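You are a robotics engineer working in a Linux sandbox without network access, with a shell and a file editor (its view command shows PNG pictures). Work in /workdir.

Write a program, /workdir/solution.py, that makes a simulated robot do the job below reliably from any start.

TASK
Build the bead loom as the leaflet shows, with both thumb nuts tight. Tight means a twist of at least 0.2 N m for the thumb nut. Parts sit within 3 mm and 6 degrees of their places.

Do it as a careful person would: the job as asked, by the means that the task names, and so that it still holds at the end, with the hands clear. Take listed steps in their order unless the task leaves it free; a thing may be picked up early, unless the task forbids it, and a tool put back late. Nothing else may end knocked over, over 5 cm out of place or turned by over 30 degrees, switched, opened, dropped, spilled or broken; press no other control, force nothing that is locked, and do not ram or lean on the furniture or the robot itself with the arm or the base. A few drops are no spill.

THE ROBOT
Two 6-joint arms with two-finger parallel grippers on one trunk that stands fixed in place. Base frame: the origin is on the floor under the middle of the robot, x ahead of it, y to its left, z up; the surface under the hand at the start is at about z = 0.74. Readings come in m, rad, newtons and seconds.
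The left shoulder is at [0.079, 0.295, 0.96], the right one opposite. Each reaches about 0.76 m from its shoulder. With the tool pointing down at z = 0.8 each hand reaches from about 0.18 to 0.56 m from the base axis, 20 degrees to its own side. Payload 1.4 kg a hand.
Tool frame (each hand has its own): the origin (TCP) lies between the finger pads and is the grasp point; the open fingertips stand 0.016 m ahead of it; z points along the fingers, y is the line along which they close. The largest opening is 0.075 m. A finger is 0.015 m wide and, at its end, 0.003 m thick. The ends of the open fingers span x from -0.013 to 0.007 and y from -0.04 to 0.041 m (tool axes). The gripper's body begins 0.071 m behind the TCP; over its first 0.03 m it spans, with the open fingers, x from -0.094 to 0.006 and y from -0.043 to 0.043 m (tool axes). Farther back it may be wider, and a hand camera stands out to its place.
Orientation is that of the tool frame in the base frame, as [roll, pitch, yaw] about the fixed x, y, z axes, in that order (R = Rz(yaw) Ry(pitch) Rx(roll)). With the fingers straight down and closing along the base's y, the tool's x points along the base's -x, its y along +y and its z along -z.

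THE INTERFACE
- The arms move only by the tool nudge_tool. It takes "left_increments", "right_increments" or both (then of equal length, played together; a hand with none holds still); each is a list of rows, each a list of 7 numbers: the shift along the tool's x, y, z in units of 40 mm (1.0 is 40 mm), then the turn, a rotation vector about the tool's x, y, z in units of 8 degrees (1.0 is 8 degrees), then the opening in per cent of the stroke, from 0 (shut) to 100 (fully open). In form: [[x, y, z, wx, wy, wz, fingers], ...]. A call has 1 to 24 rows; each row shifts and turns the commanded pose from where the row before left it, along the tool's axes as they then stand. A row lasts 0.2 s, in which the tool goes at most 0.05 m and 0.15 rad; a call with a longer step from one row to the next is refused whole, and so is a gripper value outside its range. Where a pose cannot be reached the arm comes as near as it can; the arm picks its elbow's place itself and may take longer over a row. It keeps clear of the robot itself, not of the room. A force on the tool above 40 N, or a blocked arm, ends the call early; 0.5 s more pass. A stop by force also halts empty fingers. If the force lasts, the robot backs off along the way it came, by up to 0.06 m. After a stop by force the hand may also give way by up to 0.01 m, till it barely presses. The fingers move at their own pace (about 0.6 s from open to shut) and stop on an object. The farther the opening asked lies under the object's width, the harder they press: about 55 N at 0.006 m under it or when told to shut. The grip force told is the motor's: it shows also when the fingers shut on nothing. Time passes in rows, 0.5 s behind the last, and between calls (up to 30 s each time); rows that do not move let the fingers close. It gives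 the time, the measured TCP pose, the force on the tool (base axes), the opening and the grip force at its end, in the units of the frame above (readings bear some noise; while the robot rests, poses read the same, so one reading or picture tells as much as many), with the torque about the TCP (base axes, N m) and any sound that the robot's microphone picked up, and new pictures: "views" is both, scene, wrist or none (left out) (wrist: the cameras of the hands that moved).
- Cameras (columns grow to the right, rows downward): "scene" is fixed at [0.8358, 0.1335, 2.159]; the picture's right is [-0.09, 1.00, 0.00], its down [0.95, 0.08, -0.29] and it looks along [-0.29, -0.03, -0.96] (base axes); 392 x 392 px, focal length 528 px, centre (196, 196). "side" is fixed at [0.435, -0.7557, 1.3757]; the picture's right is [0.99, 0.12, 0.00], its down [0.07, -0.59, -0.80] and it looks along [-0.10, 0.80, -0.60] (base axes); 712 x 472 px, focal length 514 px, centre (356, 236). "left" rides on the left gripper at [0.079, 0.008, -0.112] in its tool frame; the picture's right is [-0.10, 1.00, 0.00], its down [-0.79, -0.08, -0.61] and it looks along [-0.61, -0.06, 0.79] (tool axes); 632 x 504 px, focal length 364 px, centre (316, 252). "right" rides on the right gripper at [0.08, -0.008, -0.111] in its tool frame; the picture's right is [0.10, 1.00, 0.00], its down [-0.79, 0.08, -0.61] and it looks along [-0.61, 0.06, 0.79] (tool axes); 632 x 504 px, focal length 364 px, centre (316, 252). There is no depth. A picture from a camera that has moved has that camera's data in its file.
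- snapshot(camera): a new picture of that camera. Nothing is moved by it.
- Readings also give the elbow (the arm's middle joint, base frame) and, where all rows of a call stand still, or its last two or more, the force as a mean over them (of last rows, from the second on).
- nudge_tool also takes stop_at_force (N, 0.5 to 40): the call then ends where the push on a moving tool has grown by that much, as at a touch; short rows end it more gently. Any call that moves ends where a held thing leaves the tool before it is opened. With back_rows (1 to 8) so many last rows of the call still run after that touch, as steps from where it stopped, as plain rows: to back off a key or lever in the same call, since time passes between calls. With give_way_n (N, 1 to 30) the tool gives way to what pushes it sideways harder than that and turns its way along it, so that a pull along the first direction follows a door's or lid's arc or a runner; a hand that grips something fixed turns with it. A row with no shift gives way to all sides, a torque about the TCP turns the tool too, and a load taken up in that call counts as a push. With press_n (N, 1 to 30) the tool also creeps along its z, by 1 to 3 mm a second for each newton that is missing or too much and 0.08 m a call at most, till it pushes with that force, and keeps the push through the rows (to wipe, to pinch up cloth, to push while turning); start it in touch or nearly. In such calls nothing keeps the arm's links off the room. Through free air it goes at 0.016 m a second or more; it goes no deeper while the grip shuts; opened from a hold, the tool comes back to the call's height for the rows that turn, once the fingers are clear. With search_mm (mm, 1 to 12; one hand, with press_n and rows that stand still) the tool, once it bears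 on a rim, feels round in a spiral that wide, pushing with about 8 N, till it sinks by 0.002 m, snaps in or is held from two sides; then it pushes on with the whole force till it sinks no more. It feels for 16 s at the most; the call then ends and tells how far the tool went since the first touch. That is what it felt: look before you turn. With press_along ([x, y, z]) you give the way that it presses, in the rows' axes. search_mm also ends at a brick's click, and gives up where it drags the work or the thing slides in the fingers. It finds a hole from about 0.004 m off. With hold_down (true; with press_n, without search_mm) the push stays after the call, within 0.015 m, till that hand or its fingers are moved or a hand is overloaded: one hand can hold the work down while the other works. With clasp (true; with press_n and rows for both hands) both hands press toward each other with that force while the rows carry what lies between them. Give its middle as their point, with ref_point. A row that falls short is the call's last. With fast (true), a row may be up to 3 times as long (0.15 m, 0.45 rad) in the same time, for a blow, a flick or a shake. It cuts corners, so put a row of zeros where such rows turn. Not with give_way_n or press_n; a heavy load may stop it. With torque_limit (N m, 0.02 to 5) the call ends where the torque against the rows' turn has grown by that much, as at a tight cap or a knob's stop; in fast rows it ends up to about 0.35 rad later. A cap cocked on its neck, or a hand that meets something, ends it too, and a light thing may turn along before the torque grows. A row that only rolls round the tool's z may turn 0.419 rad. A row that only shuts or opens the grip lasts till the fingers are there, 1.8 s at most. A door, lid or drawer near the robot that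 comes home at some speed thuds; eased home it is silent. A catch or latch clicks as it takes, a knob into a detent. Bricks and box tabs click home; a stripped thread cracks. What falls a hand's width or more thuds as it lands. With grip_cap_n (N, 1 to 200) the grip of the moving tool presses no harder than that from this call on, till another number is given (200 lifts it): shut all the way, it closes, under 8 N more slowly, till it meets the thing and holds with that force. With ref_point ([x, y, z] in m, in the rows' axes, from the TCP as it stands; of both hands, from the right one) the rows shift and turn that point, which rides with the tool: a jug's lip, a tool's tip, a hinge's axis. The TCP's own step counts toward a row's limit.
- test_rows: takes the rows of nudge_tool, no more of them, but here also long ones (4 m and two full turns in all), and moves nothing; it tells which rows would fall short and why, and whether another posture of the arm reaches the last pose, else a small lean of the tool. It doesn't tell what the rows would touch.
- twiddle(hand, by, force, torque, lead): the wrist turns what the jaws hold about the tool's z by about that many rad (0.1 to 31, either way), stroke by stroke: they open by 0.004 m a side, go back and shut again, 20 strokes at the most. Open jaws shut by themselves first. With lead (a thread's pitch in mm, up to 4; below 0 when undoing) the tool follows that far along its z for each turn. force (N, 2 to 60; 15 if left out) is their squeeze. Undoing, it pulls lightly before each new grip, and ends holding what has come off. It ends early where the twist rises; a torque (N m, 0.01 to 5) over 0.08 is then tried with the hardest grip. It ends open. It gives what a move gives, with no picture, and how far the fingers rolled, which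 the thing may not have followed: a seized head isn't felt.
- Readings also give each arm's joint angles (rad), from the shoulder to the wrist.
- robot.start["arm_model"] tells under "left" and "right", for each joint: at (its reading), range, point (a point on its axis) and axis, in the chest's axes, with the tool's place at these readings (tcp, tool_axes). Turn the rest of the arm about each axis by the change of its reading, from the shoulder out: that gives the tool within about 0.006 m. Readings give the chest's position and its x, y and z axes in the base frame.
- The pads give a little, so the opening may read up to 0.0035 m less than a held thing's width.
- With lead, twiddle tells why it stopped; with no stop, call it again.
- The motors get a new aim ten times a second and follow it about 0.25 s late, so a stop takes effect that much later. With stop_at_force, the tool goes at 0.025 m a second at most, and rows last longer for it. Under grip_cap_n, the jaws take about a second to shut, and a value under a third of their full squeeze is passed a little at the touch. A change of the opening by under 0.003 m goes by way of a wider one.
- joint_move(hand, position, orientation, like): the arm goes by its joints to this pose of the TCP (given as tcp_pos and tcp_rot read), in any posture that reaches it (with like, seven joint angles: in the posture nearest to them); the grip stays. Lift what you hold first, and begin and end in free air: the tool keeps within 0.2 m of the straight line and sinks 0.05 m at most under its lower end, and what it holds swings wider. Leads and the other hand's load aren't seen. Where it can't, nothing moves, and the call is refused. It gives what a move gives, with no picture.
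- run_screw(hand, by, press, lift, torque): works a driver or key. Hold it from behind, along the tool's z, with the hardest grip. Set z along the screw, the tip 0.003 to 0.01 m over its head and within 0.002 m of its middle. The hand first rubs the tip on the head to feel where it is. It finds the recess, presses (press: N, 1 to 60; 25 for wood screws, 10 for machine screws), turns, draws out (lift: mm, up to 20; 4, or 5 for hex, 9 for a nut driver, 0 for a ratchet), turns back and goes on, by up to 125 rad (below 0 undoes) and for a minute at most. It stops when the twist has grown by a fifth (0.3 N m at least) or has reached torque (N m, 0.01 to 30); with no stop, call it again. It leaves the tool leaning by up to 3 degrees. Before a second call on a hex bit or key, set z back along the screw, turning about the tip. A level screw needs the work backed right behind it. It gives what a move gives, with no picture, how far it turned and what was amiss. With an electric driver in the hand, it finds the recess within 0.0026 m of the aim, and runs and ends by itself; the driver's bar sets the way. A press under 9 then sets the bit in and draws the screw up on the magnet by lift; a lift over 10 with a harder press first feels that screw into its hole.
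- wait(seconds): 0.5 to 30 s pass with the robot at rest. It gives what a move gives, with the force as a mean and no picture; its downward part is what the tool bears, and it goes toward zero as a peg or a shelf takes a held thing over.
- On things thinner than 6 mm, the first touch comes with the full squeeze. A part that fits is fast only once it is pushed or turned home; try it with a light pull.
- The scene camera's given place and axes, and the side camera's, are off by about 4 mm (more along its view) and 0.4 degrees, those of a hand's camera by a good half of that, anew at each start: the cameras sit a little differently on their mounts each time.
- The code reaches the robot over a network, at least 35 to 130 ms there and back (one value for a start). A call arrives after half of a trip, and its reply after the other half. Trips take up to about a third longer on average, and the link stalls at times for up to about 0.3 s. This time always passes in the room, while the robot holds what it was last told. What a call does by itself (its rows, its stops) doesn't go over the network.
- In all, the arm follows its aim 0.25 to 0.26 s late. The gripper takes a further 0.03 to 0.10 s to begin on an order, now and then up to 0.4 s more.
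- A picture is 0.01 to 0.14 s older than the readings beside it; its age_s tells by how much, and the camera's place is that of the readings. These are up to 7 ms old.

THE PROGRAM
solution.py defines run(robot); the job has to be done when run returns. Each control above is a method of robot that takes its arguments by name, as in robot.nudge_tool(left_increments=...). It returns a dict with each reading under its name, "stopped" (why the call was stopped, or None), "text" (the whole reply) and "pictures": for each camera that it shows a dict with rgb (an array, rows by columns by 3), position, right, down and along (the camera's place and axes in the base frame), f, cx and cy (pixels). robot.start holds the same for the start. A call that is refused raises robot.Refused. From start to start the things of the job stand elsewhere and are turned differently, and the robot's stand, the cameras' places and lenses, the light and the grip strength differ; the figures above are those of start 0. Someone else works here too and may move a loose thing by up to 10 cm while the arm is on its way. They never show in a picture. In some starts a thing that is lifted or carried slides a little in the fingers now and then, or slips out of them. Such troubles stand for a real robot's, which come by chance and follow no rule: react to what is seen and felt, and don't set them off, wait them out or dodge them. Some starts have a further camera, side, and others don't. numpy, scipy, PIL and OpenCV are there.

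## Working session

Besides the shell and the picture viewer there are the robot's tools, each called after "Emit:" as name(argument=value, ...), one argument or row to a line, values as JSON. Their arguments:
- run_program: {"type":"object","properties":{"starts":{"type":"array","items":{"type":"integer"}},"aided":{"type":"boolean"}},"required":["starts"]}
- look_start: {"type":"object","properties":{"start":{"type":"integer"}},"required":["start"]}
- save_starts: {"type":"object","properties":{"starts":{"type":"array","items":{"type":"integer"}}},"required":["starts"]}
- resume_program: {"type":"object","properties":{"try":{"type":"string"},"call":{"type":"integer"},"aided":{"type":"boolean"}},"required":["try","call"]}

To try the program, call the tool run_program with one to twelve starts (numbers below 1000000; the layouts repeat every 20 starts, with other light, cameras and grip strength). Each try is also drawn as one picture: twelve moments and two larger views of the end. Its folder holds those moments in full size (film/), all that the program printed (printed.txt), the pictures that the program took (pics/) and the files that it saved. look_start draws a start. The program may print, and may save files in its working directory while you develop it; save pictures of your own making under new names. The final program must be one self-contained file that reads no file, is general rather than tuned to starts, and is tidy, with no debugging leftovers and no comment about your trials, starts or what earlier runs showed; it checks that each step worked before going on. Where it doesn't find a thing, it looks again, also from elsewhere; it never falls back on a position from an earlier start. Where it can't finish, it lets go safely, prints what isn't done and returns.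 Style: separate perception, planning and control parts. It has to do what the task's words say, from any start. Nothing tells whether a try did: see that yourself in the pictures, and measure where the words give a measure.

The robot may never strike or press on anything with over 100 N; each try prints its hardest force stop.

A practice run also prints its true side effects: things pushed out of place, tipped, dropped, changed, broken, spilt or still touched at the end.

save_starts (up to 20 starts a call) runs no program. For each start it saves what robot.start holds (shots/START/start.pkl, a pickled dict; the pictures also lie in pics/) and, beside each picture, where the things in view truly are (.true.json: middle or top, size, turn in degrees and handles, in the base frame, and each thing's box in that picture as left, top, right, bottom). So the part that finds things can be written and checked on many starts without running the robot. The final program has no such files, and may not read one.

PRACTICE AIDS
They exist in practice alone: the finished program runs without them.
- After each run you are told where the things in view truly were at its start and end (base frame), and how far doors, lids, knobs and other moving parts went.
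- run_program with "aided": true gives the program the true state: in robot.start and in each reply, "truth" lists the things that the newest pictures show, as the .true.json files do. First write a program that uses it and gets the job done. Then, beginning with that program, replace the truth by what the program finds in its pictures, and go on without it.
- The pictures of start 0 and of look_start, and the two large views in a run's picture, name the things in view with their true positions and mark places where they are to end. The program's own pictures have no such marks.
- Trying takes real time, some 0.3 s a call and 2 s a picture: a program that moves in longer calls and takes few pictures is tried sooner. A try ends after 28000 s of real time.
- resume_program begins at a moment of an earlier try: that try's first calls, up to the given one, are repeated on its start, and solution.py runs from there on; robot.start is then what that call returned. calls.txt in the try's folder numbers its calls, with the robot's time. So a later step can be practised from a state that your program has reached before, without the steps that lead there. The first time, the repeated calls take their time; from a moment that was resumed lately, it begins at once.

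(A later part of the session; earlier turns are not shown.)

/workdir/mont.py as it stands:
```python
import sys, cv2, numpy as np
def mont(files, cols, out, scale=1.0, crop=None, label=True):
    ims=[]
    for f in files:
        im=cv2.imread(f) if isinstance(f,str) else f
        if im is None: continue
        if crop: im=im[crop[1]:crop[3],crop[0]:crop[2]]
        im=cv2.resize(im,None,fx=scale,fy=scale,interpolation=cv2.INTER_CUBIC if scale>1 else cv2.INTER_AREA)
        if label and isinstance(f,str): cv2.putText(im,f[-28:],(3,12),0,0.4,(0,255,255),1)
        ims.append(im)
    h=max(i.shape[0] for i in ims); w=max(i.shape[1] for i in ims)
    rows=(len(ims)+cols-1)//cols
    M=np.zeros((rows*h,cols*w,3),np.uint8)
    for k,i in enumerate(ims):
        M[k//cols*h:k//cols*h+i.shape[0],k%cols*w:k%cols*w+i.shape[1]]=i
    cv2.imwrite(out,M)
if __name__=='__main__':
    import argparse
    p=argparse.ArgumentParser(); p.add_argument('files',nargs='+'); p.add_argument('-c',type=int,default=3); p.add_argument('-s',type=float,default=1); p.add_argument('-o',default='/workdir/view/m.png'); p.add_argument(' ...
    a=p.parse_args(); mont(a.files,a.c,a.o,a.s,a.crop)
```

```bash
cd /workdir; cat src/p6*.py src/p7*.py
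```

```text
# ==================================================================================================
# Planning: where the parts go, how they are grasped and along which way they are carried
# ==================================================================================================

Seat = namedtuple("Seat", "kind local depth")  # a pose on the base, and the height over it of the first touch
Grasp = namedtuple("Grasp", "tool width depth cost")  # the tool's pose on the part, and the height that frees it
Plan = namedtuple("Plan", "cost hand body grasp gap")

NUT_OPENING, THREAD = 36.0, 6.3
TILTS = (0, 10, 20, 30, 38, 45, 51)
# Places from which the left hand surveys the table: x, y, z, heading and tilt.
LOOKOUTS = [(340, 130, 1010, -10, 15), (250, 110, 990, -25, 6), (380, 70, 980, -55, 15),
            (420, 200, 990, -20, 28), (420, 430, 995, 12, 25), (275, 440, 1000, 20, 6), (285, 390, 990, -55, 5)]
MORE_LOOKOUTS = [(270, 500, 990, 55, 8), (440, 470, 960, 35, 25), (450, 300, 970, 0, 30), (300, 300, 970, -20, 4),
                 (440, 130, 960, -25, 30), (400, 100, 950, -45, 15), (260, 60, 950, -45, 4)]


def parking_pose(side):
    return shift(230, 500 * side, 1000) @ aim(45 * side, 6)


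def lookouts(hand, places):
    return [shift(x, hand.side * y, z) @ aim(hand.side * heading, tilt) for x, y, z, heading, tilt in places]


def off_centre(tool, point):
    """A measure of how badly the camera of a tool at this pose sees a point past the fingers."""
    sight = carry(inverse(tool), point) - CAMERA_PLACE
    return np.arccos(unit(sight) @ unit(np.array([-0.3, 0, 1]))) + norm(sight) / 800


def seats(base_pose):
    """The places of all parts in the order of the leaflet; far cheeks come before near ones."""
    left = np.sign(base_pose[1, 0]) or 1
    far = np.sign(base_pose[0, 1]) or 1
    ends, across = (left, -left), turn(Z, np.pi / 2)

    def at(end, x, y, z):
        return shift(end * x, y, BASE_TOP + z) @ turn(Z, np.pi * (end < 0))

    return ([Seat(CHEEK, at(end, MORTISE_X, row * MORTISE_Y, 0.4), 12.5) for end in ends for row in (far, -far)]
            + [Seat(BAR, at(end, STUD_X, 0, 12.9) @ across, 22.5) for end in ends]
            + [Seat(NUT, at(end, STUD_X, 0, 22.7 + THREAD), 7.0) for end in ends]
            + [Seat(ROLLER, at(end, MORTISE_X + 21.1, 0, 34.2) @ across, 25.0) for end in ends]
            + [Seat(REED, at(end, MORTISE_X - 15, 0, 61.3) @ across, 17.0) for end in ends]
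            + [Seat(kind, at(end, PEG_X, 0, 0.5), 31.5) for kind, end in zip((TEAL, RED), ends)])


def grasp_at(point, heading, tilt, width, top, cost=0.0):
    """The fingertips reach down to this point of a part whose top is at that height."""
    tips = 8 * np.cos(tilt * DEG) + 6.5 * abs(np.sin(tilt * DEG))
    tool = shift(*point) @ turn(Z, heading * DEG) @ shift(z=tips) @ aim(0, tilt) @ shift(-0.5, 0, -8)
    return Grasp(tool, width, top - point[2], cost + ((tilt - 15) / 25) ** 2)


GRASPS = {
    CHEEK: [grasp_at((-15, 0, 52), heading, tilt, 30, 72) for heading in (90, -90) for tilt in TILTS]
    + [grasp_at((-12, 0, 42), heading, tilt, 12, 72, 1.5) for heading in (0, 180) for tilt in TILTS],
    BAR: [grasp_at((x, 0, 2), 0, tilt, 22, BAR_HEIGHT, abs(x) / 30) for x in (-14, -7, 0, 7) for tilt in TILTS],
    ROLLER: [grasp_at((x, 0, -8), 0, tilt, 22, 11, abs(x) / 20) for x in (-10, 0, 10) for tilt in TILTS],
    REED: [grasp_at((x, 0, -8), 0, tilt, 11.5, 6, abs(x) / 20) for x in (-10, 0, 10) for tilt in TILTS],
    NUT: [grasp_at((0, 0, 2.5), 0, tilt, 26, NUT_HEIGHT) for tilt in TILTS],
    TEAL: [grasp_at((0, 0, 17), 0, tilt, 34, 36) for tilt in TILTS],
}
GRASPS[RED] = GRASPS[TEAL]


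def symmetries(kind):
    """The turns that leave a part looking the same, and what each costs in a grasp."""
    count = 1 if kind is CHEEK else 24 if kind.axis is Z else 2
    rolls = (0, 15, -15, 30, -30) if kind.axis is X else (0,)
    pairs = list(itertools.product(range(count), rolls))
    return (np.array([turn(Z, 2 * np.pi * k / count) @ turn(X, roll * DEG) for k, roll in pairs]),
            np.array([(roll / 18) ** 2 for _, roll in pairs]))


def upward(tool):
    """The steepest direction in which open fingers leave a part without brushing it."""
    return unit(Z - tool[:3, 1] * tool[2, 1])


def gripper_points(opening):
    """Points on the fingers, the palm and the camera, in the tool's frame."""
    points = []
    for z in (16, 12, 8, 3, -2, -8, -15, -22, -30, -38, -46, -54, -62):
        low, thick = (np.interp(-z, -FINGER[:, 0], column) for column in FINGER.T[1:])
        for x in np.linspace(low, FINGER_BACK, 3 + int(-low / 9)):
            points += [(x, side * (opening / 2 + y), z) for side in (1, -1) for y in (0, thick)]
    points += itertools.product(*(np.linspace(*span, count) for span, count in zip(PALM, (7, 7, 2))))
    points += [(x, y, z) for x, z in CAMERA_OUTLINE for y in np.linspace(-28, 28, 6)]
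    return np.array(points, float)


def clearance(world, tools, points, without):
    """For each tool pose, how far points that ride with it stay from the table and the things."""
    points = points @ tools[:, :3, :3].transpose(0, 2, 1) + tools[:, None, :3, 3]
    gaps = np.minimum(points[..., 2] - TABLE + 7, 30)
    things = [(body.kind, body.pose) for body in world.bodies if body.known and body not in without]
    for kind, pose in things + [(TRUNK, SAME)]:
        local, solids = carry(inverse(pose), points), kind.shape.planes
        near = (np.abs(local - kind.middle) < kind.half + 30).all(-1)
        planes, starts = np.vstack(solids), np.cumsum([0] + [len(solid) for solid in solids[:-1]])
        distances = np.maximum.reduceat(local[near] @ planes[:, :3].T + planes[:, 3], starts, axis=1)
        gaps[near] = np.minimum(gaps[near], distances.min(1, initial=30))
    return gaps.min(1)


def crowding(gaps):
    return np.where(gaps > 1, (np.maximum(9 - gaps, 0) / 3) ** 2, np.inf)


def strain(hand, tools):
    """How awkward each tool pose is for the arm; infinite where it is out of reach."""
    q = hand.parent.true_angles(tools) - hand.parent.terms[:6]
    margin = np.minimum(q - JOINT_LOW, JOINT_HIGH - q).min(-1)
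    bend = q[..., 2] - np.arctan2(FOREARM[1], FOREARM[0])
    cost = (np.maximum(0.9 - bend, 0) / 0.3) ** 2 + (np.maximum(0.4 - margin, 0) / 0.15) ** 2
    cost += 0.1 * q[..., 5] ** 2 + 2 * (q[..., 4] - np.pi / 2) ** 2
    return np.where((margin > 0.08) & (bend > 0.22), cost, np.inf)


def pose_costs(hand, tools, rise):
    return (strain(hand, tools) + strain(hand, shift(z=rise) @ tools)) / 2


def grasp_costs(world, kind, poses, tool, opening, rise, without):
    """For each hand, and each of these poses of a part, the cost of having the tool at that pose on it."""
    tools, target = poses @ tool, carry(inverse(tool), kind.middle)
    reach = np.array([pose_costs(hand, tools, rise) for hand in world.hands.values()])
    usable = np.isfinite(reach).any(0)
    if usable.any():
        hidden = clearance(world, tools[usable], np.linspace(CAMERA_PLACE, target, 24)[:-3], without) < 0
        reach[:, usable] += crowding(clearance(world, tools[usable], gripper_points(opening), without)) + 1.5 * hidden
    return reach


def pick_plans(world, body):
    """For each hand and grasp, the best way to take a part where it is."""
    turns, extra = symmetries(body.kind)
    plans = {}
    for index, grasp in enumerate(GRASPS[body.kind]):
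        for gap, penalty in ((8, 0.0), (5, 1.5)):
            costs = grasp_costs(world, body.kind, body.pose @ turns, grasp.tool, grasp.width + 2 * gap, grasp.depth + 25, [body])
            for hand, row in zip(world.hands.values(), costs + extra + penalty + grasp.cost):
                if row.min() < plans.get((hand, index), (np.inf,))[0]:
                    plans[hand, index] = Plan(row.min(), hand, body, grasp._replace(tool=turns[row.argmin()] @ grasp.tool), gap)
    return plans


def place_costs(world, seat, without):
    """For each hand and grasp, the cost of putting a part into a seat."""
    turns, extra = symmetries(seat.kind)
    poses, result = world.base.pose @ seat.local @ turns, {}
    for index, grasp in enumerate(GRASPS[seat.kind]):
        costs = grasp_costs(world, seat.kind, poses, grasp.tool, grasp.width + 6, seat.depth + 20, without)
        result.update({(hand, index): row.min() for hand, row in zip(world.hands.values(), costs + 2 * extra)})
    return result


def choose_pick(world, bodies, open_seats, setbacks):
    """Shares like parts out among their seats. Returns the part for the first seat, and its plan or None.

    setbacks counts the failures of each hand with each grasp.
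    """
    picks = [pick_plans(world, body) for body in bodies]
    table = [[min((plan._replace(cost=plan.cost + places[key] + setbacks[plan.body, key[0], plan.grasp.tool.tobytes()])
                   for key, plan in plans.items()), key=lambda plan: plan.cost, default=None) for plans in picks]
             for places in (place_costs(world, seat, bodies) for seat in open_seats)]
    costs = np.array([[min(plan.cost, 60) if plan else 60 for plan in row] for row in table])
    chosen = linear_sum_assignment(costs * np.linspace(1.05, 1, len(costs))[:, None])[1][0]
    return bodies[chosen], table[0][chosen] if costs[0, chosen] < 60 else None


def choose_place(world, body, seat):
    """The best of the like poses on the base for a part in a hand, or None."""
    hand, (turns, extra) = body.parent, symmetries(body.kind)
    tools = world.base.pose @ seat.local @ turns @ inverse(body.local)
    costs = pose_costs(hand, tools, seat.depth + 20) + 4 * tools[:, 2, 1] ** 2 / 0.1
    costs += crowding(np.maximum(clearance(world, tools, gripper_points(hand.width + 6), [body]), 1.1))
    sight = np.linspace(CAMERA_PLACE, carry(body.local, body.kind.middle), 24)[:-3]
    costs += 1.5 * (clearance(world, tools, sight, [body]) < 0)
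    return seat.local @ turns[costs.argmin()] if np.isfinite(costs.min()) else None


def nut_tool(axis, heading, tilt):
    """The tool's pose on a nut that is anywhere on the thread over this seat."""
    return axis @ grasp_at((0, 0, 4.5), heading, tilt, 26, NUT_HEIGHT).tool


def choose_strokes(world, nut, axis):
    """The hand, the tilt and the run of headings for the widest clockwise stroke on a nut, or None."""
    headings, strokes = np.arange(540, -1, -5), []
    for tilt in (0, 10, 15, 20, 25, 30):
        tools = np.array([nut_tool(axis, heading, tilt) for heading in headings])
        free = clearance(world, tools, gripper_points(NUT_OPENING), [nut]) > 2.5
        for hand in world.hands.values():
            costs = pose_costs(hand, tools, 15)
            for usable, run in itertools.groupby(range(len(tools)), (free & (costs < 4)).__getitem__):
                run = list(run)
                if usable and len(run) > 9:
                    strokes.append((min(len(run), 30) - 4 * costs[run].mean(), hand, tilt, headings[run[:37]]))
    return max(strokes, key=lambda stroke: stroke[0])[1:] if strokes else None


def eased(count):
    """Fractions of a way, one a row, that start and end slowly."""
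    fractions = np.arange(1, count + 1) / count
    return fractions - 0.11 * np.sin(2 * np.pi * fractions)


def within_reach(hand, tool):
    """The pose, drawn toward the shoulder as far as the arm needs."""
    inward = unit((shoulder(hand.side) - tool[:3, 3]) * [1, 1, 0])
    tools = np.array([shift(*inward * step) @ tool for step in np.arange(0, 200, 2)])
    return tools[np.isfinite(strain(hand, tools)).argmax()]


def between(first, last, count):
    """Poses along the straight way from one pose to another, the first left out."""
    twist = to_twist(inverse(first) @ last)
    return [first @ from_twist(twist * k / count) for k in range(1, count + 1)]


def route(world, hand, goal):
    """Joint readings, one set a row, that lead up, across at the lowest safe height and down to the goal."""
    held = world.held(hand)
    points = np.vstack([gripper_points(hand.width)] + [carry(body.local, body.kind.hull) for body in held])
    best = None
    for height in np.arange(55, 260, 25):
        tops = [shift(z=max(0, TABLE + height - carry(pose, points)[:, 2].min())) @ pose for pose in (hand.pose, goal)]
        up, down = ([hand.readings_at(within_reach(hand, pose))
                     for pose in [end] + between(end, top, int(np.ceil((top - end)[2, 3] / 25)))]
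                    for end, top in zip((hand.pose, goal), tops))
        across = up[-1] + (down[-1] - up[-1]) * eased(1 + int(np.abs(down[-1] - up[-1]).max() / 0.075))[:, None]
        tools = np.array([hand.pose_at(q) for q in [up[-1], *across]])
        gap = clearance(world, tools, points, held).min()
        if best is None or gap > best[0] + 3:
            best = gap, np.array([*up[1:], *across, *down[-2::-1]])
        if gap >= 25:
            break
    return best[1]


# ==================================================================================================
# Control: one soft arm
# ==================================================================================================

class Trouble(Exception):
    """A step did not work as planned."""


class Arm:
    """Moves an arm along joint paths, with its command ahead of each joint by that joint's friction."""

    FRICTION = np.array([7, 23, 13, 14, 13, 13]) / 1000
    RUN_UP = np.array([12, 12, 12, 15, 15, 15]) / 1000
    STIFFNESS = np.array([80, 80, 80, 10, 10, 10]) * 1000

    def __init__(self, robot, hand):
        self.robot, self.hand, self.name = robot, hand, hand.name
        self.leads = {way: way * self.FRICTION for way in (1, -1)}
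        self.opening, self.command, self.drive = FULL_OPENING, None, np.zeros(6)
        self.read(robot.start)

    def read(self, reply):
        self.reply = reply
        rotation = Rotation.from_euler("xyz", reply[self.name + "_tcp_rot"]).as_matrix()
        self.readings = joint_angles(self.hand.side, pose_of(rotation, np.array(reply[self.name + "_tcp_pos"]) * 1000))
        if self.command is not None:
            self.drive = np.clip((self.command - self.readings) / self.FRICTION, -1, 1)
        self.hand.read(self.readings, self.drive, 1000 * reply[self.name + "_width"])

    def twist(self):
        """The torque about the vertical that the motors feel against a clockwise turn, in N m."""
        return self.reply[self.name + "_wrist_torque"][2]

    def jump(self, q):
        """A move by the robot's own planner, after which the command is known exactly."""
        pose = tool_pose(self.hand.side, q)
        reply = self.robot.joint_move(hand=self.name, position=(pose[:3, 3] / 1000).tolist(),
                                      orientation=Rotation.from_matrix(pose[:3, :3]).as_euler("xyz").tolist(),
                                      like=np.insert(q, 2, 0).tolist())
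        self.command = q
        self.read(reply)

    def rows(self, commands, stride):
        rows, pose = [], tool_pose(self.hand.side, self.command)
        for command in commands:
            goal = tool_pose(self.hand.side, command)
            twist = to_twist(inverse(pose) @ goal)
            for step in between(pose, goal, 1 + int(max(norm(twist[:3]) / 48, norm(twist[3:]) / 0.145) / stride)):
                twist, pose = to_twist(inverse(pose) @ step), step
                rows.append([*twist[:3] / 40, *twist[3:] / (8 * DEG), 100 * self.opening / FULL_OPENING])
        return np.array(rows).tolist()

    def play(self, commands, look=False, **options):
        """Sends joint commands, one set a row. If the robot halts, the command is set anew where it stands."""
        if not np.isfinite(commands).all():
            raise Trouble(f"the {self.name} arm is too short")
        rows = self.rows(commands, 3 if options.get("fast") else 1)
        for start in range(0, len(rows), 24):
            views = "wrist" if look and start + 24 >= len(rows) else "none"
            reply = self.robot.nudge_tool(**{self.name + "_increments": rows[start:start + 24]}, views=views, **options)
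            if reply["stopped"] or "out of reach" in reply["text"]:
                self.command = None
                self.read(reply)
                self.command = self.readings
                try:
                    self.jump(self.readings)
                except self.robot.Refused:
                    pass
                raise Trouble(reply["stopped"] or f"the {self.name} arm fell short")
        self.command = commands[-1]
        self.read(reply)

    def follow(self, path, look=False, opening=None, push=0.0, rest=1, **options):
        """Sets the fingers, passes through joint readings, one set a row, and rests at the last.

        All the way the joints bear down on what the tool touches with push newtons.
        """
        pause = [] if opening is None else [self.command]
        self.opening = self.opening if opening is None else opening
        links = self.hand.parent.links
        load = -push * np.r_[Z, np.cross(links[-1][:3, 3], Z)] @ joint_twists(self.hand.side, links) / self.STIFFNESS
        steps = np.diff([self.readings, *path], axis=0)
        way = np.where(np.abs(steps) > 0.0008, np.sign(steps), np.clip(load / 0.004, -1, 1))
        commands = path + load + (self.leads[1] * (1 + way) + self.leads[-1] * (1 - way)) / 2
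        self.play([*pause, *commands, *[commands[-1]] * rest], look, **options)

    def through(self, poses):
        return np.array([self.hand.readings_at(pose, self.drive) for pose in poses])

    def glide(self, goal, pace=5.0, look=False, push=0.0):
        """Moves the tool straight to the goal, by pace millimetres a row."""
        count = 1 + int(norm(goal[:3, 3] - self.hand.pose[:3, 3]) / pace)
        self.follow(self.through(between(self.hand.pose, goal, count)), look, push=push)

    def withdraw(self, distance, look=False):
        """Draws the fingers straight up and off, or as far as the arm can stretch."""
        goal = shift(*upward(self.hand.pose) * distance) @ self.hand.pose
        self.glide(within_reach(self.hand, goal), 8, look)

    def settle(self, goal, start):
        """Comes to the goal by way of the start, with every joint in steady motion, and looks."""
        first = self.hand.readings_at(within_reach(self.hand, start))
        way = np.where(self.hand.readings_at(goal) > first, 1, -1)
        last = self.hand.readings_at(goal, way)
        if not np.isfinite(last).all():
            raise Trouble(f"the {self.name} arm is too short")
        first = last - way * np.maximum(way * (last - first), self.RUN_UP)
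        back = np.linspace(self.readings, first, 3 + int(np.abs(first - self.readings).max() / 0.03))[1:]
        self.follow(np.vstack([back, np.linspace(first, last, 4)[1:]]), look=True)
        for sign, leads in self.leads.items():
            leads += 0.6 * (way == sign) * np.clip(self.command - self.readings - leads, -0.01, 0.01)

    def wiggle(self, centre, radius, heading, push):
        """Bears down and rubs to and fro through the centre, so that a part on a rim finds its hole."""
        rows = np.arange(1, 25)
        angles, offsets = (heading + 60 * ((rows - 1) // 8)) * DEG, radius * np.sin(rows * np.pi / 4)
        poses = [shift(offset * np.cos(angle), offset * np.sin(angle)) @ centre for offset, angle in zip(offsets, angles)]
        self.follow(np.array([self.hand.readings_at(pose) for pose in poses[:-2] + [centre]]), look=True, push=push)

    def relax(self):
        """Takes all load off the joints."""
        self.follow(np.array([self.readings]))

    def set_opening(self, opening, look=False, **options):
        self.opening = float(np.clip(opening, 0, FULL_OPENING))
        self.play([self.command] * 2, look, **options)
```

```bash
cd /workdir; cat src/p8*.py; cat dev/harness.py
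```

```text
# ==================================================================================================
# Control: looking, picking, inserting and tightening
# ==================================================================================================

class Worker:
    """The skills of both arms. Each one checks its result and raises Trouble if it did not work."""

    SEATED = 2.4
    TIGHT, STALLED = 0.52, 0.40  # torque readings in N m, which include the wrist's friction

    def __init__(self, robot):
        self.robot, self.world = robot, World()
        self.base, self.turned = self.world.base, Counter()
        self.arms = {hand: Arm(robot, hand) for hand in self.world.hands.values()}
        picture = robot.start["pictures"]["scene"]
        axes = np.transpose([picture["right"], picture["down"], picture["along"]])
        place = pose_of(Rotation.from_matrix(axes).as_matrix(), np.array(picture["position"]) * 1000)
        self.scene = Frame(self.world.filter, None, place, spread(6, 6, 10, 0.6, 0.6, 0.6))

    def note(self, *words):
        pass

    def view(self, arm):
        pictures = arm.reply["pictures"] or self.robot.snapshot(camera=arm.name)["pictures"]
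        return View(pictures[arm.name], arm.hand.camera)

    def see(self, arm, first=(), sure=()):
        """Updates the world from the arm's newest picture. The bodies in sure must not be missed in it."""
        matches = self.world.observe(self.view(arm), first)
        for body in sure:
            match = matches.get(body)
            if not body.known or match and match.count > 30 and match.score < World.GOOD_FIT:
                if body.parent is not arm.hand:
                    self.doubt(body, matches)
                raise Trouble(f"the {body.kind.name} is not where it was")
        return matches

    def doubt(self, body, matches):
        """Gives up the place of a body that did not show, or that of its holder if that did not either."""
        holder = matches.get(body.parent)
        (body.parent if body.parent and not (holder and holder.score > World.SURE_FIT) else body).lose()

    def travel(self, arm, goal, look=True):
        arm.follow(route(self.world, arm.hand, goal), look)

    def park(self, arm):
        goal = parking_pose(arm.hand.side)
        if norm(arm.hand.pose[:3, 3] - goal[:3, 3]) > 45:
            self.travel(arm, goal, look=False)

    def use(self, hand):
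        """The hand's arm, after the other one has made room."""
        for other, arm in self.arms.items():
            if other is not hand:
                self.park(arm)
        return self.arms[hand]

    def check_grip(self, arm):
        """Gives up a part that has left the fingers."""
        for body in self.world.held(arm.hand):
            if arm.hand.width < 4:
                body.lose()

    def look_from(self, hand, lookout, calibrate=False):
        arm = self.use(hand)
        arm.opening = arm.opening if self.world.held(hand) else FULL_OPENING
        try:
            self.travel(arm, lookout)
        except Trouble:
            self.check_grip(arm)
        if calibrate:
            self.world.calibrate(self.view(arm))
        matches = self.see(arm)
        Search(self.world, self.view(arm)).discover(self.world.missing())
        return matches

    def look_from_above(self):
        """Looks for the large things with the fixed camera."""
        view = View(self.robot.snapshot(camera="scene")["pictures"]["scene"], self.scene)
        Search(self.world, view).discover([body for body in self.world.missing() if body.kind in (BASE, LEAFLET)])

    def survey(self):
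        """Clears the view, then looks over the whole table, which also calibrates the arms."""
        for hand in sorted(self.arms, key=lambda hand: -hand.side * hand.pose[1, 3]):
            self.arms[hand].jump(joint_angles(hand.side, parking_pose(hand.side)))
        self.look_from_above()
        for hand in self.arms:
            for index, lookout in enumerate(lookouts(hand, LOOKOUTS)):
                self.look_from(hand, lookout, calibrate=index == 0)

    def search(self, body):
        """Looks for a missing body, first from where its last place is seen best."""
        views = [(hand, lookout) for hand in self.arms for lookout in lookouts(hand, LOOKOUTS + MORE_LOOKOUTS)]
        views.sort(key=lambda view: off_centre(view[1], body.pose[:3, 3]))
        near, far = views[:6], sorted(views[6:], key=lambda view: view[0].side)
        for hand, lookout in near + far:
            if not body.found:
                self.look_from(hand, lookout)

    def aim_at(self, arm, goal, run_up, point, tolerance, bodies):
        """Brings the tool to goal(), as seen, until a point of its frame is within tolerance sideways."""
        for attempt in range(5):
            arm.settle(goal(), shift(*run_up) @ goal())
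            self.see(arm, bodies, bodies)
            miss = carry(arm.hand.pose, point) - carry(goal(), point)
            turned = norm(to_twist(inverse(goal()) @ arm.hand.pose)[3:])
            self.note("aim", miss, turned / DEG)
            if norm(miss[:2]) < tolerance * (1 + 0.2 * attempt) and abs(miss[2]) < 3 and turned < 1.5 * DEG:
                break

    def grip(self, plan):
        """Shuts the fingers on a part."""
        arm, body, grasp = self.use(plan.hand), plan.body, plan.grasp
        bodies = [body.parent, body] if body.parent else [body]
        way, planned = upward(body.pose @ grasp.tool), body.pose

        def above(height):
            return shift(*way * height) @ body.pose @ grasp.tool

        arm.opening = min(grasp.width + 2 * plan.gap, FULL_OPENING)
        self.travel(arm, within_reach(arm.hand, above(grasp.depth + 35)))
        self.see(arm, bodies, [body])
        if norm(carry(planned, body.kind.hull) - carry(body.pose, body.kind.hull)).max() > 18:
            raise Trouble(f"the {body.kind.name} has moved")
        self.aim_at(arm, lambda: above(grasp.depth + 5), 10 * way, 8 * Z, 1.5, bodies)
        arm.glide(above(0), look=True)
        self.see(arm, bodies)
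        miss = (arm.hand.pose - above(0))[:3, 3]
        if norm(miss) > 2.5:
            arm.glide(above(0), look=True)
            self.see(arm, bodies)
        self.note("at grasp", miss, (arm.hand.pose - above(0))[:3, 3])
        arm.relax()
        arm.set_opening(0, grip_cap_n=200)
        if abs(arm.hand.width - grasp.width + 1) > 3.5:
            raise Trouble(f"the fingers closed to {arm.hand.width:.0f} mm on a {body.kind.name}")
        self.world.take(body, arm.hand)

    def pick(self, plan):
        arm, body = self.arms[plan.hand], plan.body
        self.grip(plan)
        arm.glide(shift(z=22) @ arm.hand.pose, look=True)
        self.see(arm, [body], [body])
        self.note("in hand", to_twist(plan.grasp.tool @ body.local) * [1, 1, 1, 57, 57, 57], arm.hand.width)

    def insert(self, body, seat):
        """Carries a part over its seat, feels it home and lets go."""
        arm, base, local = self.use(body.parent), self.base, choose_place(self.world, body, seat)
        if local is None:
            raise Trouble(f"the {body.kind.name} in the hand cannot reach its place")

        def above(height):
            return base.pose @ shift(z=height) @ local @ inverse(body.local)

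        def height():
            self.see(arm, [base, body])
            self.note("at", to_twist(inverse(base.pose @ local) @ body.pose) * [1, 1, 1, 57, 57, 57])
            return (body.pose - base.pose @ local)[2, 3]

        inward = base.pose[:3, 0] * -np.sign(local[0, 3]) * (8 if body.kind is BAR else 0)
        self.travel(arm, within_reach(arm.hand, shift(*2 * inward) @ above(seat.depth + 20)))
        self.see(arm, [base, body], [base, body])
        tip = carry(body.local, Z * (-TENON if body.kind is CHEEK else 0))
        for _ in range(3):
            self.aim_at(arm, lambda: above(seat.depth + 3.5), 10 * Z + inward, tip, 1.1, [base, body])
            if self.sink(arm, above, height, seat.depth):
                break
            arm.glide(above(seat.depth + 8))
        else:
            raise Trouble(f"the {body.kind.name} does not go into its place")
        arm.relax()
        arm.set_opening(arm.hand.width + 9)
        self.world.seat(body, base, local)
        arm.withdraw(30, look=True)
        self.see(arm, [base, body], [body])

    def sink(self, arm, above, height, depth):
        """Lowers a part from over its first touch, wiggling where it catches. Tells whether it is seated."""
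        now, stuck = depth + 3.5, 0
        for _ in range(11):
            before = now
            if stuck:
                self.note("wiggle")
                arm.wiggle(above(now), 1 + 2.5 * stuck, 30 * stuck, 2.5)
                now = height()
                stuck = (stuck + 1) * (now > before - 2.5)
            else:
                goal = max(depth - 5.5 if now > depth - 2 else now - 14, -2)
                arm.glide(above(goal), 4, look=True, push=1.0 * (goal < 0 and now < depth - 2))
                now = height()
                stuck = int(now > max(goal, 0) + 3 or now > before - 1.5)
            if now < self.SEATED or stuck > 3:
                break
        return now < self.SEATED

    def tighten(self, nut, seat):
        """Runs a nut down with light strokes, in which the fingers slip once it is snug, then tightens it."""
        base, local = self.base, shift(z=-THREAD) @ seat.local
        strokes = choose_strokes(self.world, nut, base.pose @ local)
        if not strokes:
            raise Trouble("no hand has room to turn the nut")
        hand, tilt, headings = strokes
        arm, first, middle, last = self.use(hand), headings[0], headings[len(headings) // 2], headings[-1]
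        self.note("strokes", hand.name, tilt, first, last)

        def at(heading):
            return nut_tool(base.pose @ local, heading, tilt)

        def swing(start, end, **options):
            angles = start + (end - start) * eased(2 + int(abs(end - start) / 14))
            arm.follow(np.array([hand.readings_at(at(angle)) for angle in angles]), rest=2, fast=True, **options)

        arm.opening = NUT_OPENING
        self.travel(arm, within_reach(hand, shift(z=40) @ at(middle)))
        self.see(arm, [base, nut], [base, nut])
        self.aim_at(arm, lambda: shift(z=20) @ at(middle), 10 * Z, 8 * Z, 1.5, [base])
        arm.glide(at(middle))
        heading, snug = middle, False
        for stroke in range(int(4000 / (first - last))):
            swing(heading, first, look=True, opening=NUT_OPENING)
            self.see(arm, [base], [base])
            miss = (hand.pose - at(first))[:3, 3]
            if norm(miss) > 2.5:
                arm.glide(at(first))
            self.note("stroke", self.turned[nut], miss, (hand.pose - at(first))[:3, 3], arm.reply.get("truth"))
            if snug or self.turned[nut] > 360 * THREAD - 60 and stroke % 2 == 0:
                heading, snug = self.wrench(arm, at, first, last), False
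                if heading is None:
                    break
            else:
                try:
                    swing(first, last, opening=0, grip_cap_n=8)
                    snug = arm.twist() > 0.15
                except Trouble:
                    snug = True
                heading = min(headings, key=lambda angle: norm(to_twist(inverse(at(angle)) @ hand.pose)[3:]))
                self.note("   end", heading, (hand.pose - at(heading))[:3, 3], arm.twist() * 100, hand.width)
                if abs(hand.width - 25.5) > 3.5:
                    raise Trouble("the fingers lost the nut")
            self.turned[nut] += first - (heading or last)
            nut.put(base, shift(z=max(0, THREAD - self.turned[nut] / 360)) @ local,
                    spread(0.3, 0.3, 1.5, 0.5, 0.5, 0), spread(0, 0, 3, 0, 0, 0))
        else:
            raise Trouble("the nut does not get tight")
        arm.relax()
        arm.set_opening(NUT_OPENING)
        nut.put(base, local, spread(0.3, 0.3, 1, 0.5, 0.5, 0), spread(0, 0, 3, 0, 0, 0))
        arm.withdraw(30, look=True)
        self.see(arm, [base, nut])
        self.note("nut at", (nut.pose - base.pose @ local)[:3, 3], arm.reply.get("truth"))

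    def wrench(self, arm, at, heading, last):
        """Turns the nut by small steps with a hard grip. Returns None once it is tight, else the heading reached."""
        arm.relax()
        arm.set_opening(0, grip_cap_n=200)
        if abs(arm.hand.width - 25) > 3.5:
            raise Trouble("the fingers missed the nut")
        before, twists = self.base.pose, [0.0]
        while heading > last:
            heading -= 10 if twists[-1] < 0.25 else 4
            arm.follow(np.array([arm.hand.readings_at(at(heading))]), look=twists[-1] > 0.3, push=2.0, rest=2)
            twists.append(arm.twist())
            if twists[-2] > 0.3:
                self.see(arm, [self.base])
            spun = -to_twist(inverse(before) @ self.base.pose)[5] / DEG
            self.note("step", heading, twists[-1] * 100, spun, arm.reply.get("truth"))
            if sum(twists[-2:]) / 2 > (self.STALLED if spun > 3 else self.TIGHT):
                return None
        arm.relax()
        return heading


# ==================================================================================================
# The job
# ==================================================================================================

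class Job:
    """Goes through the steps of the leaflet, and sets each one right before going on."""

    ATTEMPTS = 7

    def __init__(self, robot):
        self.worker = Worker(robot)
        self.world, self.seats = self.worker.world, []
        self.parts, self.tight, self.setbacks = {}, set(), Counter()

    def is_filled(self, index):
        return index in self.parts and self.parts[index].parent is self.world.base

    def is_done(self, index):
        return self.is_filled(index) and (self.seats[index].kind is not NUT or self.parts[index] in self.tight)

    def locate(self, bodies):
        """Looks for all that is missing. The bodies named have to be found."""
        for body in self.world.missing():
            if body in bodies or body in [part.parent for part in bodies] or body.misses < 9:
                self.worker.search(body)
                body.misses = 0 if body.found else 9
        for body in bodies:
            if not body.known:
                raise Trouble(f"the {body.kind.name} is nowhere to be seen")

    def fill(self, index):
        seat, world = self.seats[index], self.world
        spare = [body for body in world.bodies if body.kind is seat.kind and body.parent is not world.base]
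        self.locate([world.base] + spare)
        part = next((body for body in spare if body.parent in self.worker.arms), None)
        if not part:
            empty = [other for k, other in enumerate(self.seats) if other.kind is seat.kind and not self.is_filled(k)]
            part, plan = choose_pick(world, spare, empty, self.setbacks)
            if not plan:
                raise Trouble(f"the {part.kind.name} cannot be brought to its place")
            self.worker.note("plan", seat.kind.name, plan.hand.name, plan.cost, plan.gap, plan.grasp.width)
            self.setbacks[part, plan.hand, plan.grasp.tool.tobytes()] += 0.6
            self.worker.pick(plan)
        self.parts = {k: body for k, body in self.parts.items() if body is not part} | {index: part}
        self.worker.insert(part, seat)

    def step(self, index):
        if not self.is_filled(index):
            self.fill(index)
        if not self.is_done(index):
            self.locate([self.world.base])
            self.worker.tighten(self.parts[index], self.seats[index])
            self.tight.add(self.parts[index])

    def recover(self):
        """Finds out which hands still hold a part, opens the others and raises them all."""
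        for hand, arm in self.worker.arms.items():
            self.worker.check_grip(arm)
            if hand.pose[2, 3] < TABLE + 130:
                arm.relax()
                if not self.world.held(hand):
                    arm.set_opening(max(hand.width + 10 * (arm.opening == 0), 30))
                arm.withdraw(45)

    def build(self):
        self.worker.survey()
        self.locate([self.world.base])
        self.seats, attempts, shaken = seats(self.world.base.pose), Counter(), False
        while (index := next((k for k in range(len(self.seats)) if not self.is_done(k)), None)) is not None:
            attempts[index] += 1
            if attempts[index] > self.ATTEMPTS:
                return
            try:
                if shaken:
                    self.recover()
                shaken = True
                self.step(index)
                shaken = False
                self.worker.note("done", index)
            except Trouble as trouble:
                self.worker.note("TROUBLE", trouble)
                print(f"Trying again: {trouble}.")

    def finish(self):
        self.recover()
        for arm in self.worker.arms.values():
            self.worker.park(arm)
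        undone = [seat.kind.name for index, seat in enumerate(self.seats) if not self.is_done(index)]
        print("Not done: " + ", ".join(undone or ["all"]) if undone or not self.seats else "The loom is built.")


def run(robot):
    job = Job(robot)
    try:
        job.build()
    except (Trouble, robot.Refused) as trouble:
        print(f"Giving up: {trouble}.")
    job.finish()
import os; os.environ['OMP_NUM_THREADS']='1'; os.environ['OPENBLAS_NUM_THREADS']='1'
import sys; sys.path.insert(0,'/workdir/dev'); sys.path.insert(0,'/workdir')
import loom, json, time, pickle, traceback, re, copy
from loom import *
import models
cv2.setNumThreads(1)
np.set_printoptions(precision=1,suppress=True,linewidth=200)
KINDS={k.name:k for k in vars(loom).values() if isinstance(k,Kind)}
def mm(M): M=M.copy(); M[:3,3]*=1000; return M
def truth(s):
    th=json.load(open(f'/workdir/shots/{s%20}/pics/000_scene.true.json'))['things']
    out=[(n,mm(M)) for n,M in models.truth_poses(th)]
    sp=[t['name'].replace(' thread','') for t in th if 'spool' in t['name']]
    return [(sp.pop(0) if n=='spool' else n,M) for n,M in out]
def overlay(w,view,s=1,jaws=False):
    im=cv2.resize(np.clip(view.image[:,:,::-1],0,255).astype(np.uint8),None,fx=s,fy=s,interpolation=cv2.INTER_CUBIC)
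    back=inverse(view.camera.pose)
    items=[(b.kind.shape,b.pose,w.solids(view,b.pose,b.kind,[b])) for b in w.bodies if b.known]
    if jaws: items.append((Hand.JAWS,view.camera.parent.pose,[]))
    for sh,P,so in items:
        for p in view.samples(sh,back@P,so).pixels: cv2.circle(im,tuple(int(v) for v in ((p+.5)*s-.5)*16),16 if s>1.5 else 10,(0,255,0),-1,cv2.LINE_AA,4)
    return im
class Watchdog(BaseException): pass
class Spy:
    "wraps the robot: logs every call"
    def __init__(s,robot,limit): s.r=robot; s.start=robot.start; s.Refused=robot.Refused; s.n=0; s.log=[]; s.out=open('log.txt','w',buffering=1); s.clock=0; s.limit=limit; s.troubles=0
    def say(s,*a):
        f=lambda x:'%.2f'%x if isinstance(x,float) else '' if x is None else [(t['name'][-4:],t['centre'],t['yaw']) for t in x if 'base' in t['name'] or 'nut' in t['name'] and t['centre'][2]>.77] if isinstance(x,list) and x and isinstance(x[0],dict) else x
        print('[%d %.0fs]'%(s.n,s.clock),*map(f,a),file=s.out)
    def __getattr__(s,name):
        if name.startswith('__'): raise AttributeError(name)
        def call(**k):
            if s.clock>s.limit or os.path.exists('/workdir/STOP'): raise Watchdog()
            try: r=getattr(s.r,name)(**k)
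            except s.Refused as e: s.say('!! refused',name,e); raise
            s.n+=1; s.clock=r.get('clock',s.clock)
            s.log.append((s.n,name,k,{a:b for a,b in r.items() if a!='pictures'}))
            t=r['text']; odd=[l for l in t.split('\n') if not re.match(r'^(clock|left_|right_|chest|truth|left joints|right joints)',l) and l.strip()]
            if r.get('stopped') or re.search('short|reach|meet|sound|heard|click|thud',t): s.say('!!',name,'|',' '.join(odd)[:300])
            return r
        return call
def init_truth(w,s):
    tr=truth(s)
    for b in w.bodies:
        if not b.parent and b.kind is not LEAFLET:
            i=[n for n,M in tr].index(b.kind.name); b.put_on_table(tr.pop(i)[1])
def instrument(spy):
    os.makedirs('ov',exist_ok=True); spy.views=[]; spy.moves=[]
    Worker.note=lambda self,*a: spy.say(*a)
    observe=World.observe
    def observe2(self,view,first=()):
        hand=view.camera.parent; before=hand.pose; m=observe(self,view,first)
        cv2.imwrite('ov/%03d.jpg'%spy.n,overlay(self,view,1.5),[1,80])
        spy.say('   see',hand.name[0],' '.join('%s %.2f/%d'%(b.kind.name[:5],m[b].score,m[b].count) if m.get(b) else b.kind.name[:5]+' -' for b in first),'| bad:',' '.join('%s %.2f/%d'%(b.kind.name[:5],x.score,x.count) for b,x in m.items() if x and x.score<.55 and b not in first),'| hand',to_twist(inverse(before)@hand.pose)[:3])
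        spy.views.append((spy.n,hand.name,hand.parent.readings,hand.parent.drive,hand.pose,hand.camera.pose,[(b.kind.name,b.pose) for b in self.bodies if b.known],hand.width))
        return m
    World.observe=observe2
    put,lose=Body.put_on_table,Body.lose
    def put2(self,pose): put(self,pose); spy.say('found',self.kind.name,pose[:3,3],np.degrees(np.arctan2(pose[1,0],pose[0,0])))
    def lose2(self): lose(self); spy.say('LOST',self.kind.name,self.pose[:3,3])
    Body.put_on_table,Body.lose=put2,lose2
    play=Arm.play
    def play2(self,commands,*a,**k):
        q0,c0=self.readings,self.command; play(self,commands,*a,**k)
        spy.moves.append((spy.n,self.name,sys._getframe(2).f_code.co_name,q0,c0,np.array(commands),self.readings,self.hand.width))
    Arm.play=play2
    step=Job.step
    def step2(self,i):
        checkpoint(self,spy); step(self,i)
    Job.step=step2
def checkpoint(job,spy):
    w=job.worker; r=w.robot; w.robot=None; rep={}
    for a in w.arms.values(): a.robot=None; rep[a]=a.reply; a.reply={**a.reply,'pictures':{}}
    class P(pickle.Pickler):
        def persistent_id(s,o): return o.name if isinstance(o,Kind) else None
    P(open('ck_%03d.pkl'%spy.n,'wb')).dump(job)
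    w.robot=r
    for a in w.arms.values(): a.robot=r; a.reply=rep[a]
def restore(path,spy):
    class U(pickle.Unpickler):
        def persistent_load(s,n): return KINDS[n]
    job=U(open(path,'rb')).load(); job.worker.robot=spy
    for a in job.worker.arms.values(): a.robot=spy
    return job
def start_number(): return int(re.search(r'start(\d+)',os.getcwd()).group(1))
def wrap(body,limit=1700):
    def run(robot):
        spy=Spy(robot,limit); instrument(spy); t=time.process_time()
        try: body(spy)
        except (Exception,Watchdog): spy.say(traceback.format_exc()); print(traceback.format_exc()[-300:])
        spy.say('cpu',time.process_time()-t)
        pickle.dump(dict(calls=spy.log,views=spy.views,moves=spy.moves),open('log.pkl','wb'))
    return run
```

```bash
cd /workdir; cat dev/lg.py dev/m.py dev/sm.py; ls runs | tail -20; grep -n "plan reed" runs/018_start*/log.txt | head -20; ls runs/018_start27/ck*
```

```text
import sys,re
run,lo,hi=sys.argv[1],int(sys.argv[2]),int(sys.argv[3]); pat=sys.argv[4] if len(sys.argv)>4 else '.'; w=int(sys.argv[5]) if len(sys.argv)>5 else 150
for l in open(f'/workdir/runs/{run}/log.txt'):
    m=re.match(r'\[(\d+) ',l)
    if m and lo<=int(m.group(1))<=hi and re.search(pat,l):
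        l=re.sub(r'^\[(\d+) \d+s\]',r'\1',l); l=re.sub(r' +',' ',l.strip()); l=l.replace('[ ','[').replace(' ]',']').replace("nudge_tool ",'').replace('| bad: |','|')
        l=re.sub(r"\('base', \[[^]]*\], ([-\d.]+)\)",r'B\1',l); l=re.sub(r"\(' nut', \[[^]]*, 0\.(\d+)\], ([-\d.]+)\)",r'N\1:\2',l); l=re.sub(r'(\d)\.(?=[ \]])',r'\1',l)
        print(l[:w])
import sys,cv2,glob; sys.path.insert(0,'/workdir')
from mont import mont
# usage: m.py cols scale x0,y0,x1,y1 run:call ...
cols=int(sys.argv[1]); s=float(sys.argv[2]); box=[int(v) for v in sys.argv[3].split(',')] if ',' in sys.argv[3] else None
ims=[]
for a in sys.argv[4:]:
    run,calls=a.split(':')
    for c in calls.split(','):
        f=glob.glob(f'/workdir/runs/{run}/ov/{int(c):03d}.jpg') if c.isdigit() else sorted(glob.glob(f'/workdir/runs/{run}/{c}*'))[-1:]
        im=cv2.imread(f[0])
        if box: im=im[box[1]:box[3],box[0]:box[2]]
        im=cv2.resize(im,None,fx=s,fy=s,interpolation=cv2.INTER_AREA if s<1 else cv2.INTER_CUBIC); cv2.putText(im,run+':'+c,(4,14),0,0.5,(255,0,255),1); ims.append(im)
mont(ims,cols,'/workdir/view/m.png')
import sys,re,glob
# one line per step: calls, seconds, aims, wiggles, troubles
for run in sorted(sum((glob.glob(f'/workdir/runs/{a}*') for a in sys.argv[1:]),[])):
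    out=[];aims=wig=0;t0=0;tr=[];plan='';tw=''
    for l in open(run+'/log.txt'):
        m=re.match(r'\[(\d+) (\d+)s\] +(\S+) ?(.*)',l)
        if not m: continue
        n,t,k,rest=int(m[1]),int(m[2]),m[3],m[4]
        if k=='aim': aims+=1
        elif k=='wiggle': wig+=1
        elif k=='plan': plan=rest.split()[0][:3]+rest.split()[-4][0].upper()
        elif k=='step': tw=' T'+rest.split()[1].split('.')[0]+'/'+rest.split()[2][:3]
        elif k in('TROUBLE','LOST'): tr.append(f'<{n}:{"LOST " if k=="LOST" else ""}{rest.replace("the ","").replace("stopped in row","row")[:42].strip()}>')
        elif k=='done': out.append(f'{plan}@{n} {t-t0}s a{aims}'+(f' w{wig}' if wig else '')+tw+''.join(tr)); aims=wig=0;t0=t;tr=[];tw=''
    print(run.split('/')[-1],' | '.join(out),'||',plan,''.join(tr[:4]),f'end {n} {t}s')
012_start10
013_start10
014_start10
015_start0
015_start12
015_start14
015_start16
015_start4
015_start7
016_start12
017_start20
017_start24
017_start27
017_start32
017_start34
017_start36
018_start20
018_start27
018_start34
018_start36
runs/018_start20/log.txt:439:[338 856s] plan reed left 0.45 8 11.50
runs/018_start27/log.txt:397:[309 827s] plan reed left 0.13 8 11.50
runs/018_start34/log.txt:380:[315 829s] plan reed left 0.26 8 11.50
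runs/018_start36/log.txt:390:[309 828s] plan reed left 0.19 8 11.50
runs/018_start36/log.txt:740:[482 1379s] plan reed right 0.53 8 11.50
runs/018_start27/ck_018.pkl
runs/018_start27/ck_036.pkl
runs/018_start27/ck_051.pkl
runs/018_start27/ck_067.pkl
runs/018_start27/ck_083.pkl
runs/018_start27/ck_112.pkl
runs/018_start27/ck_129.pkl
runs/018_start27/ck_203.pkl
runs/018_start27/ck_268.pkl
runs/018_start27/ck_292.pkl
runs/018_start27/ck_309.pkl
runs/018_start27/ck_354.pkl
runs/018_start27/ck_383.pkl
runs/018_start27/ck_411.pkl
runs/018_start27/ck_439.pkl
runs/018_start27/ck_479.pkl
runs/018_start27/ck_514.pkl
```

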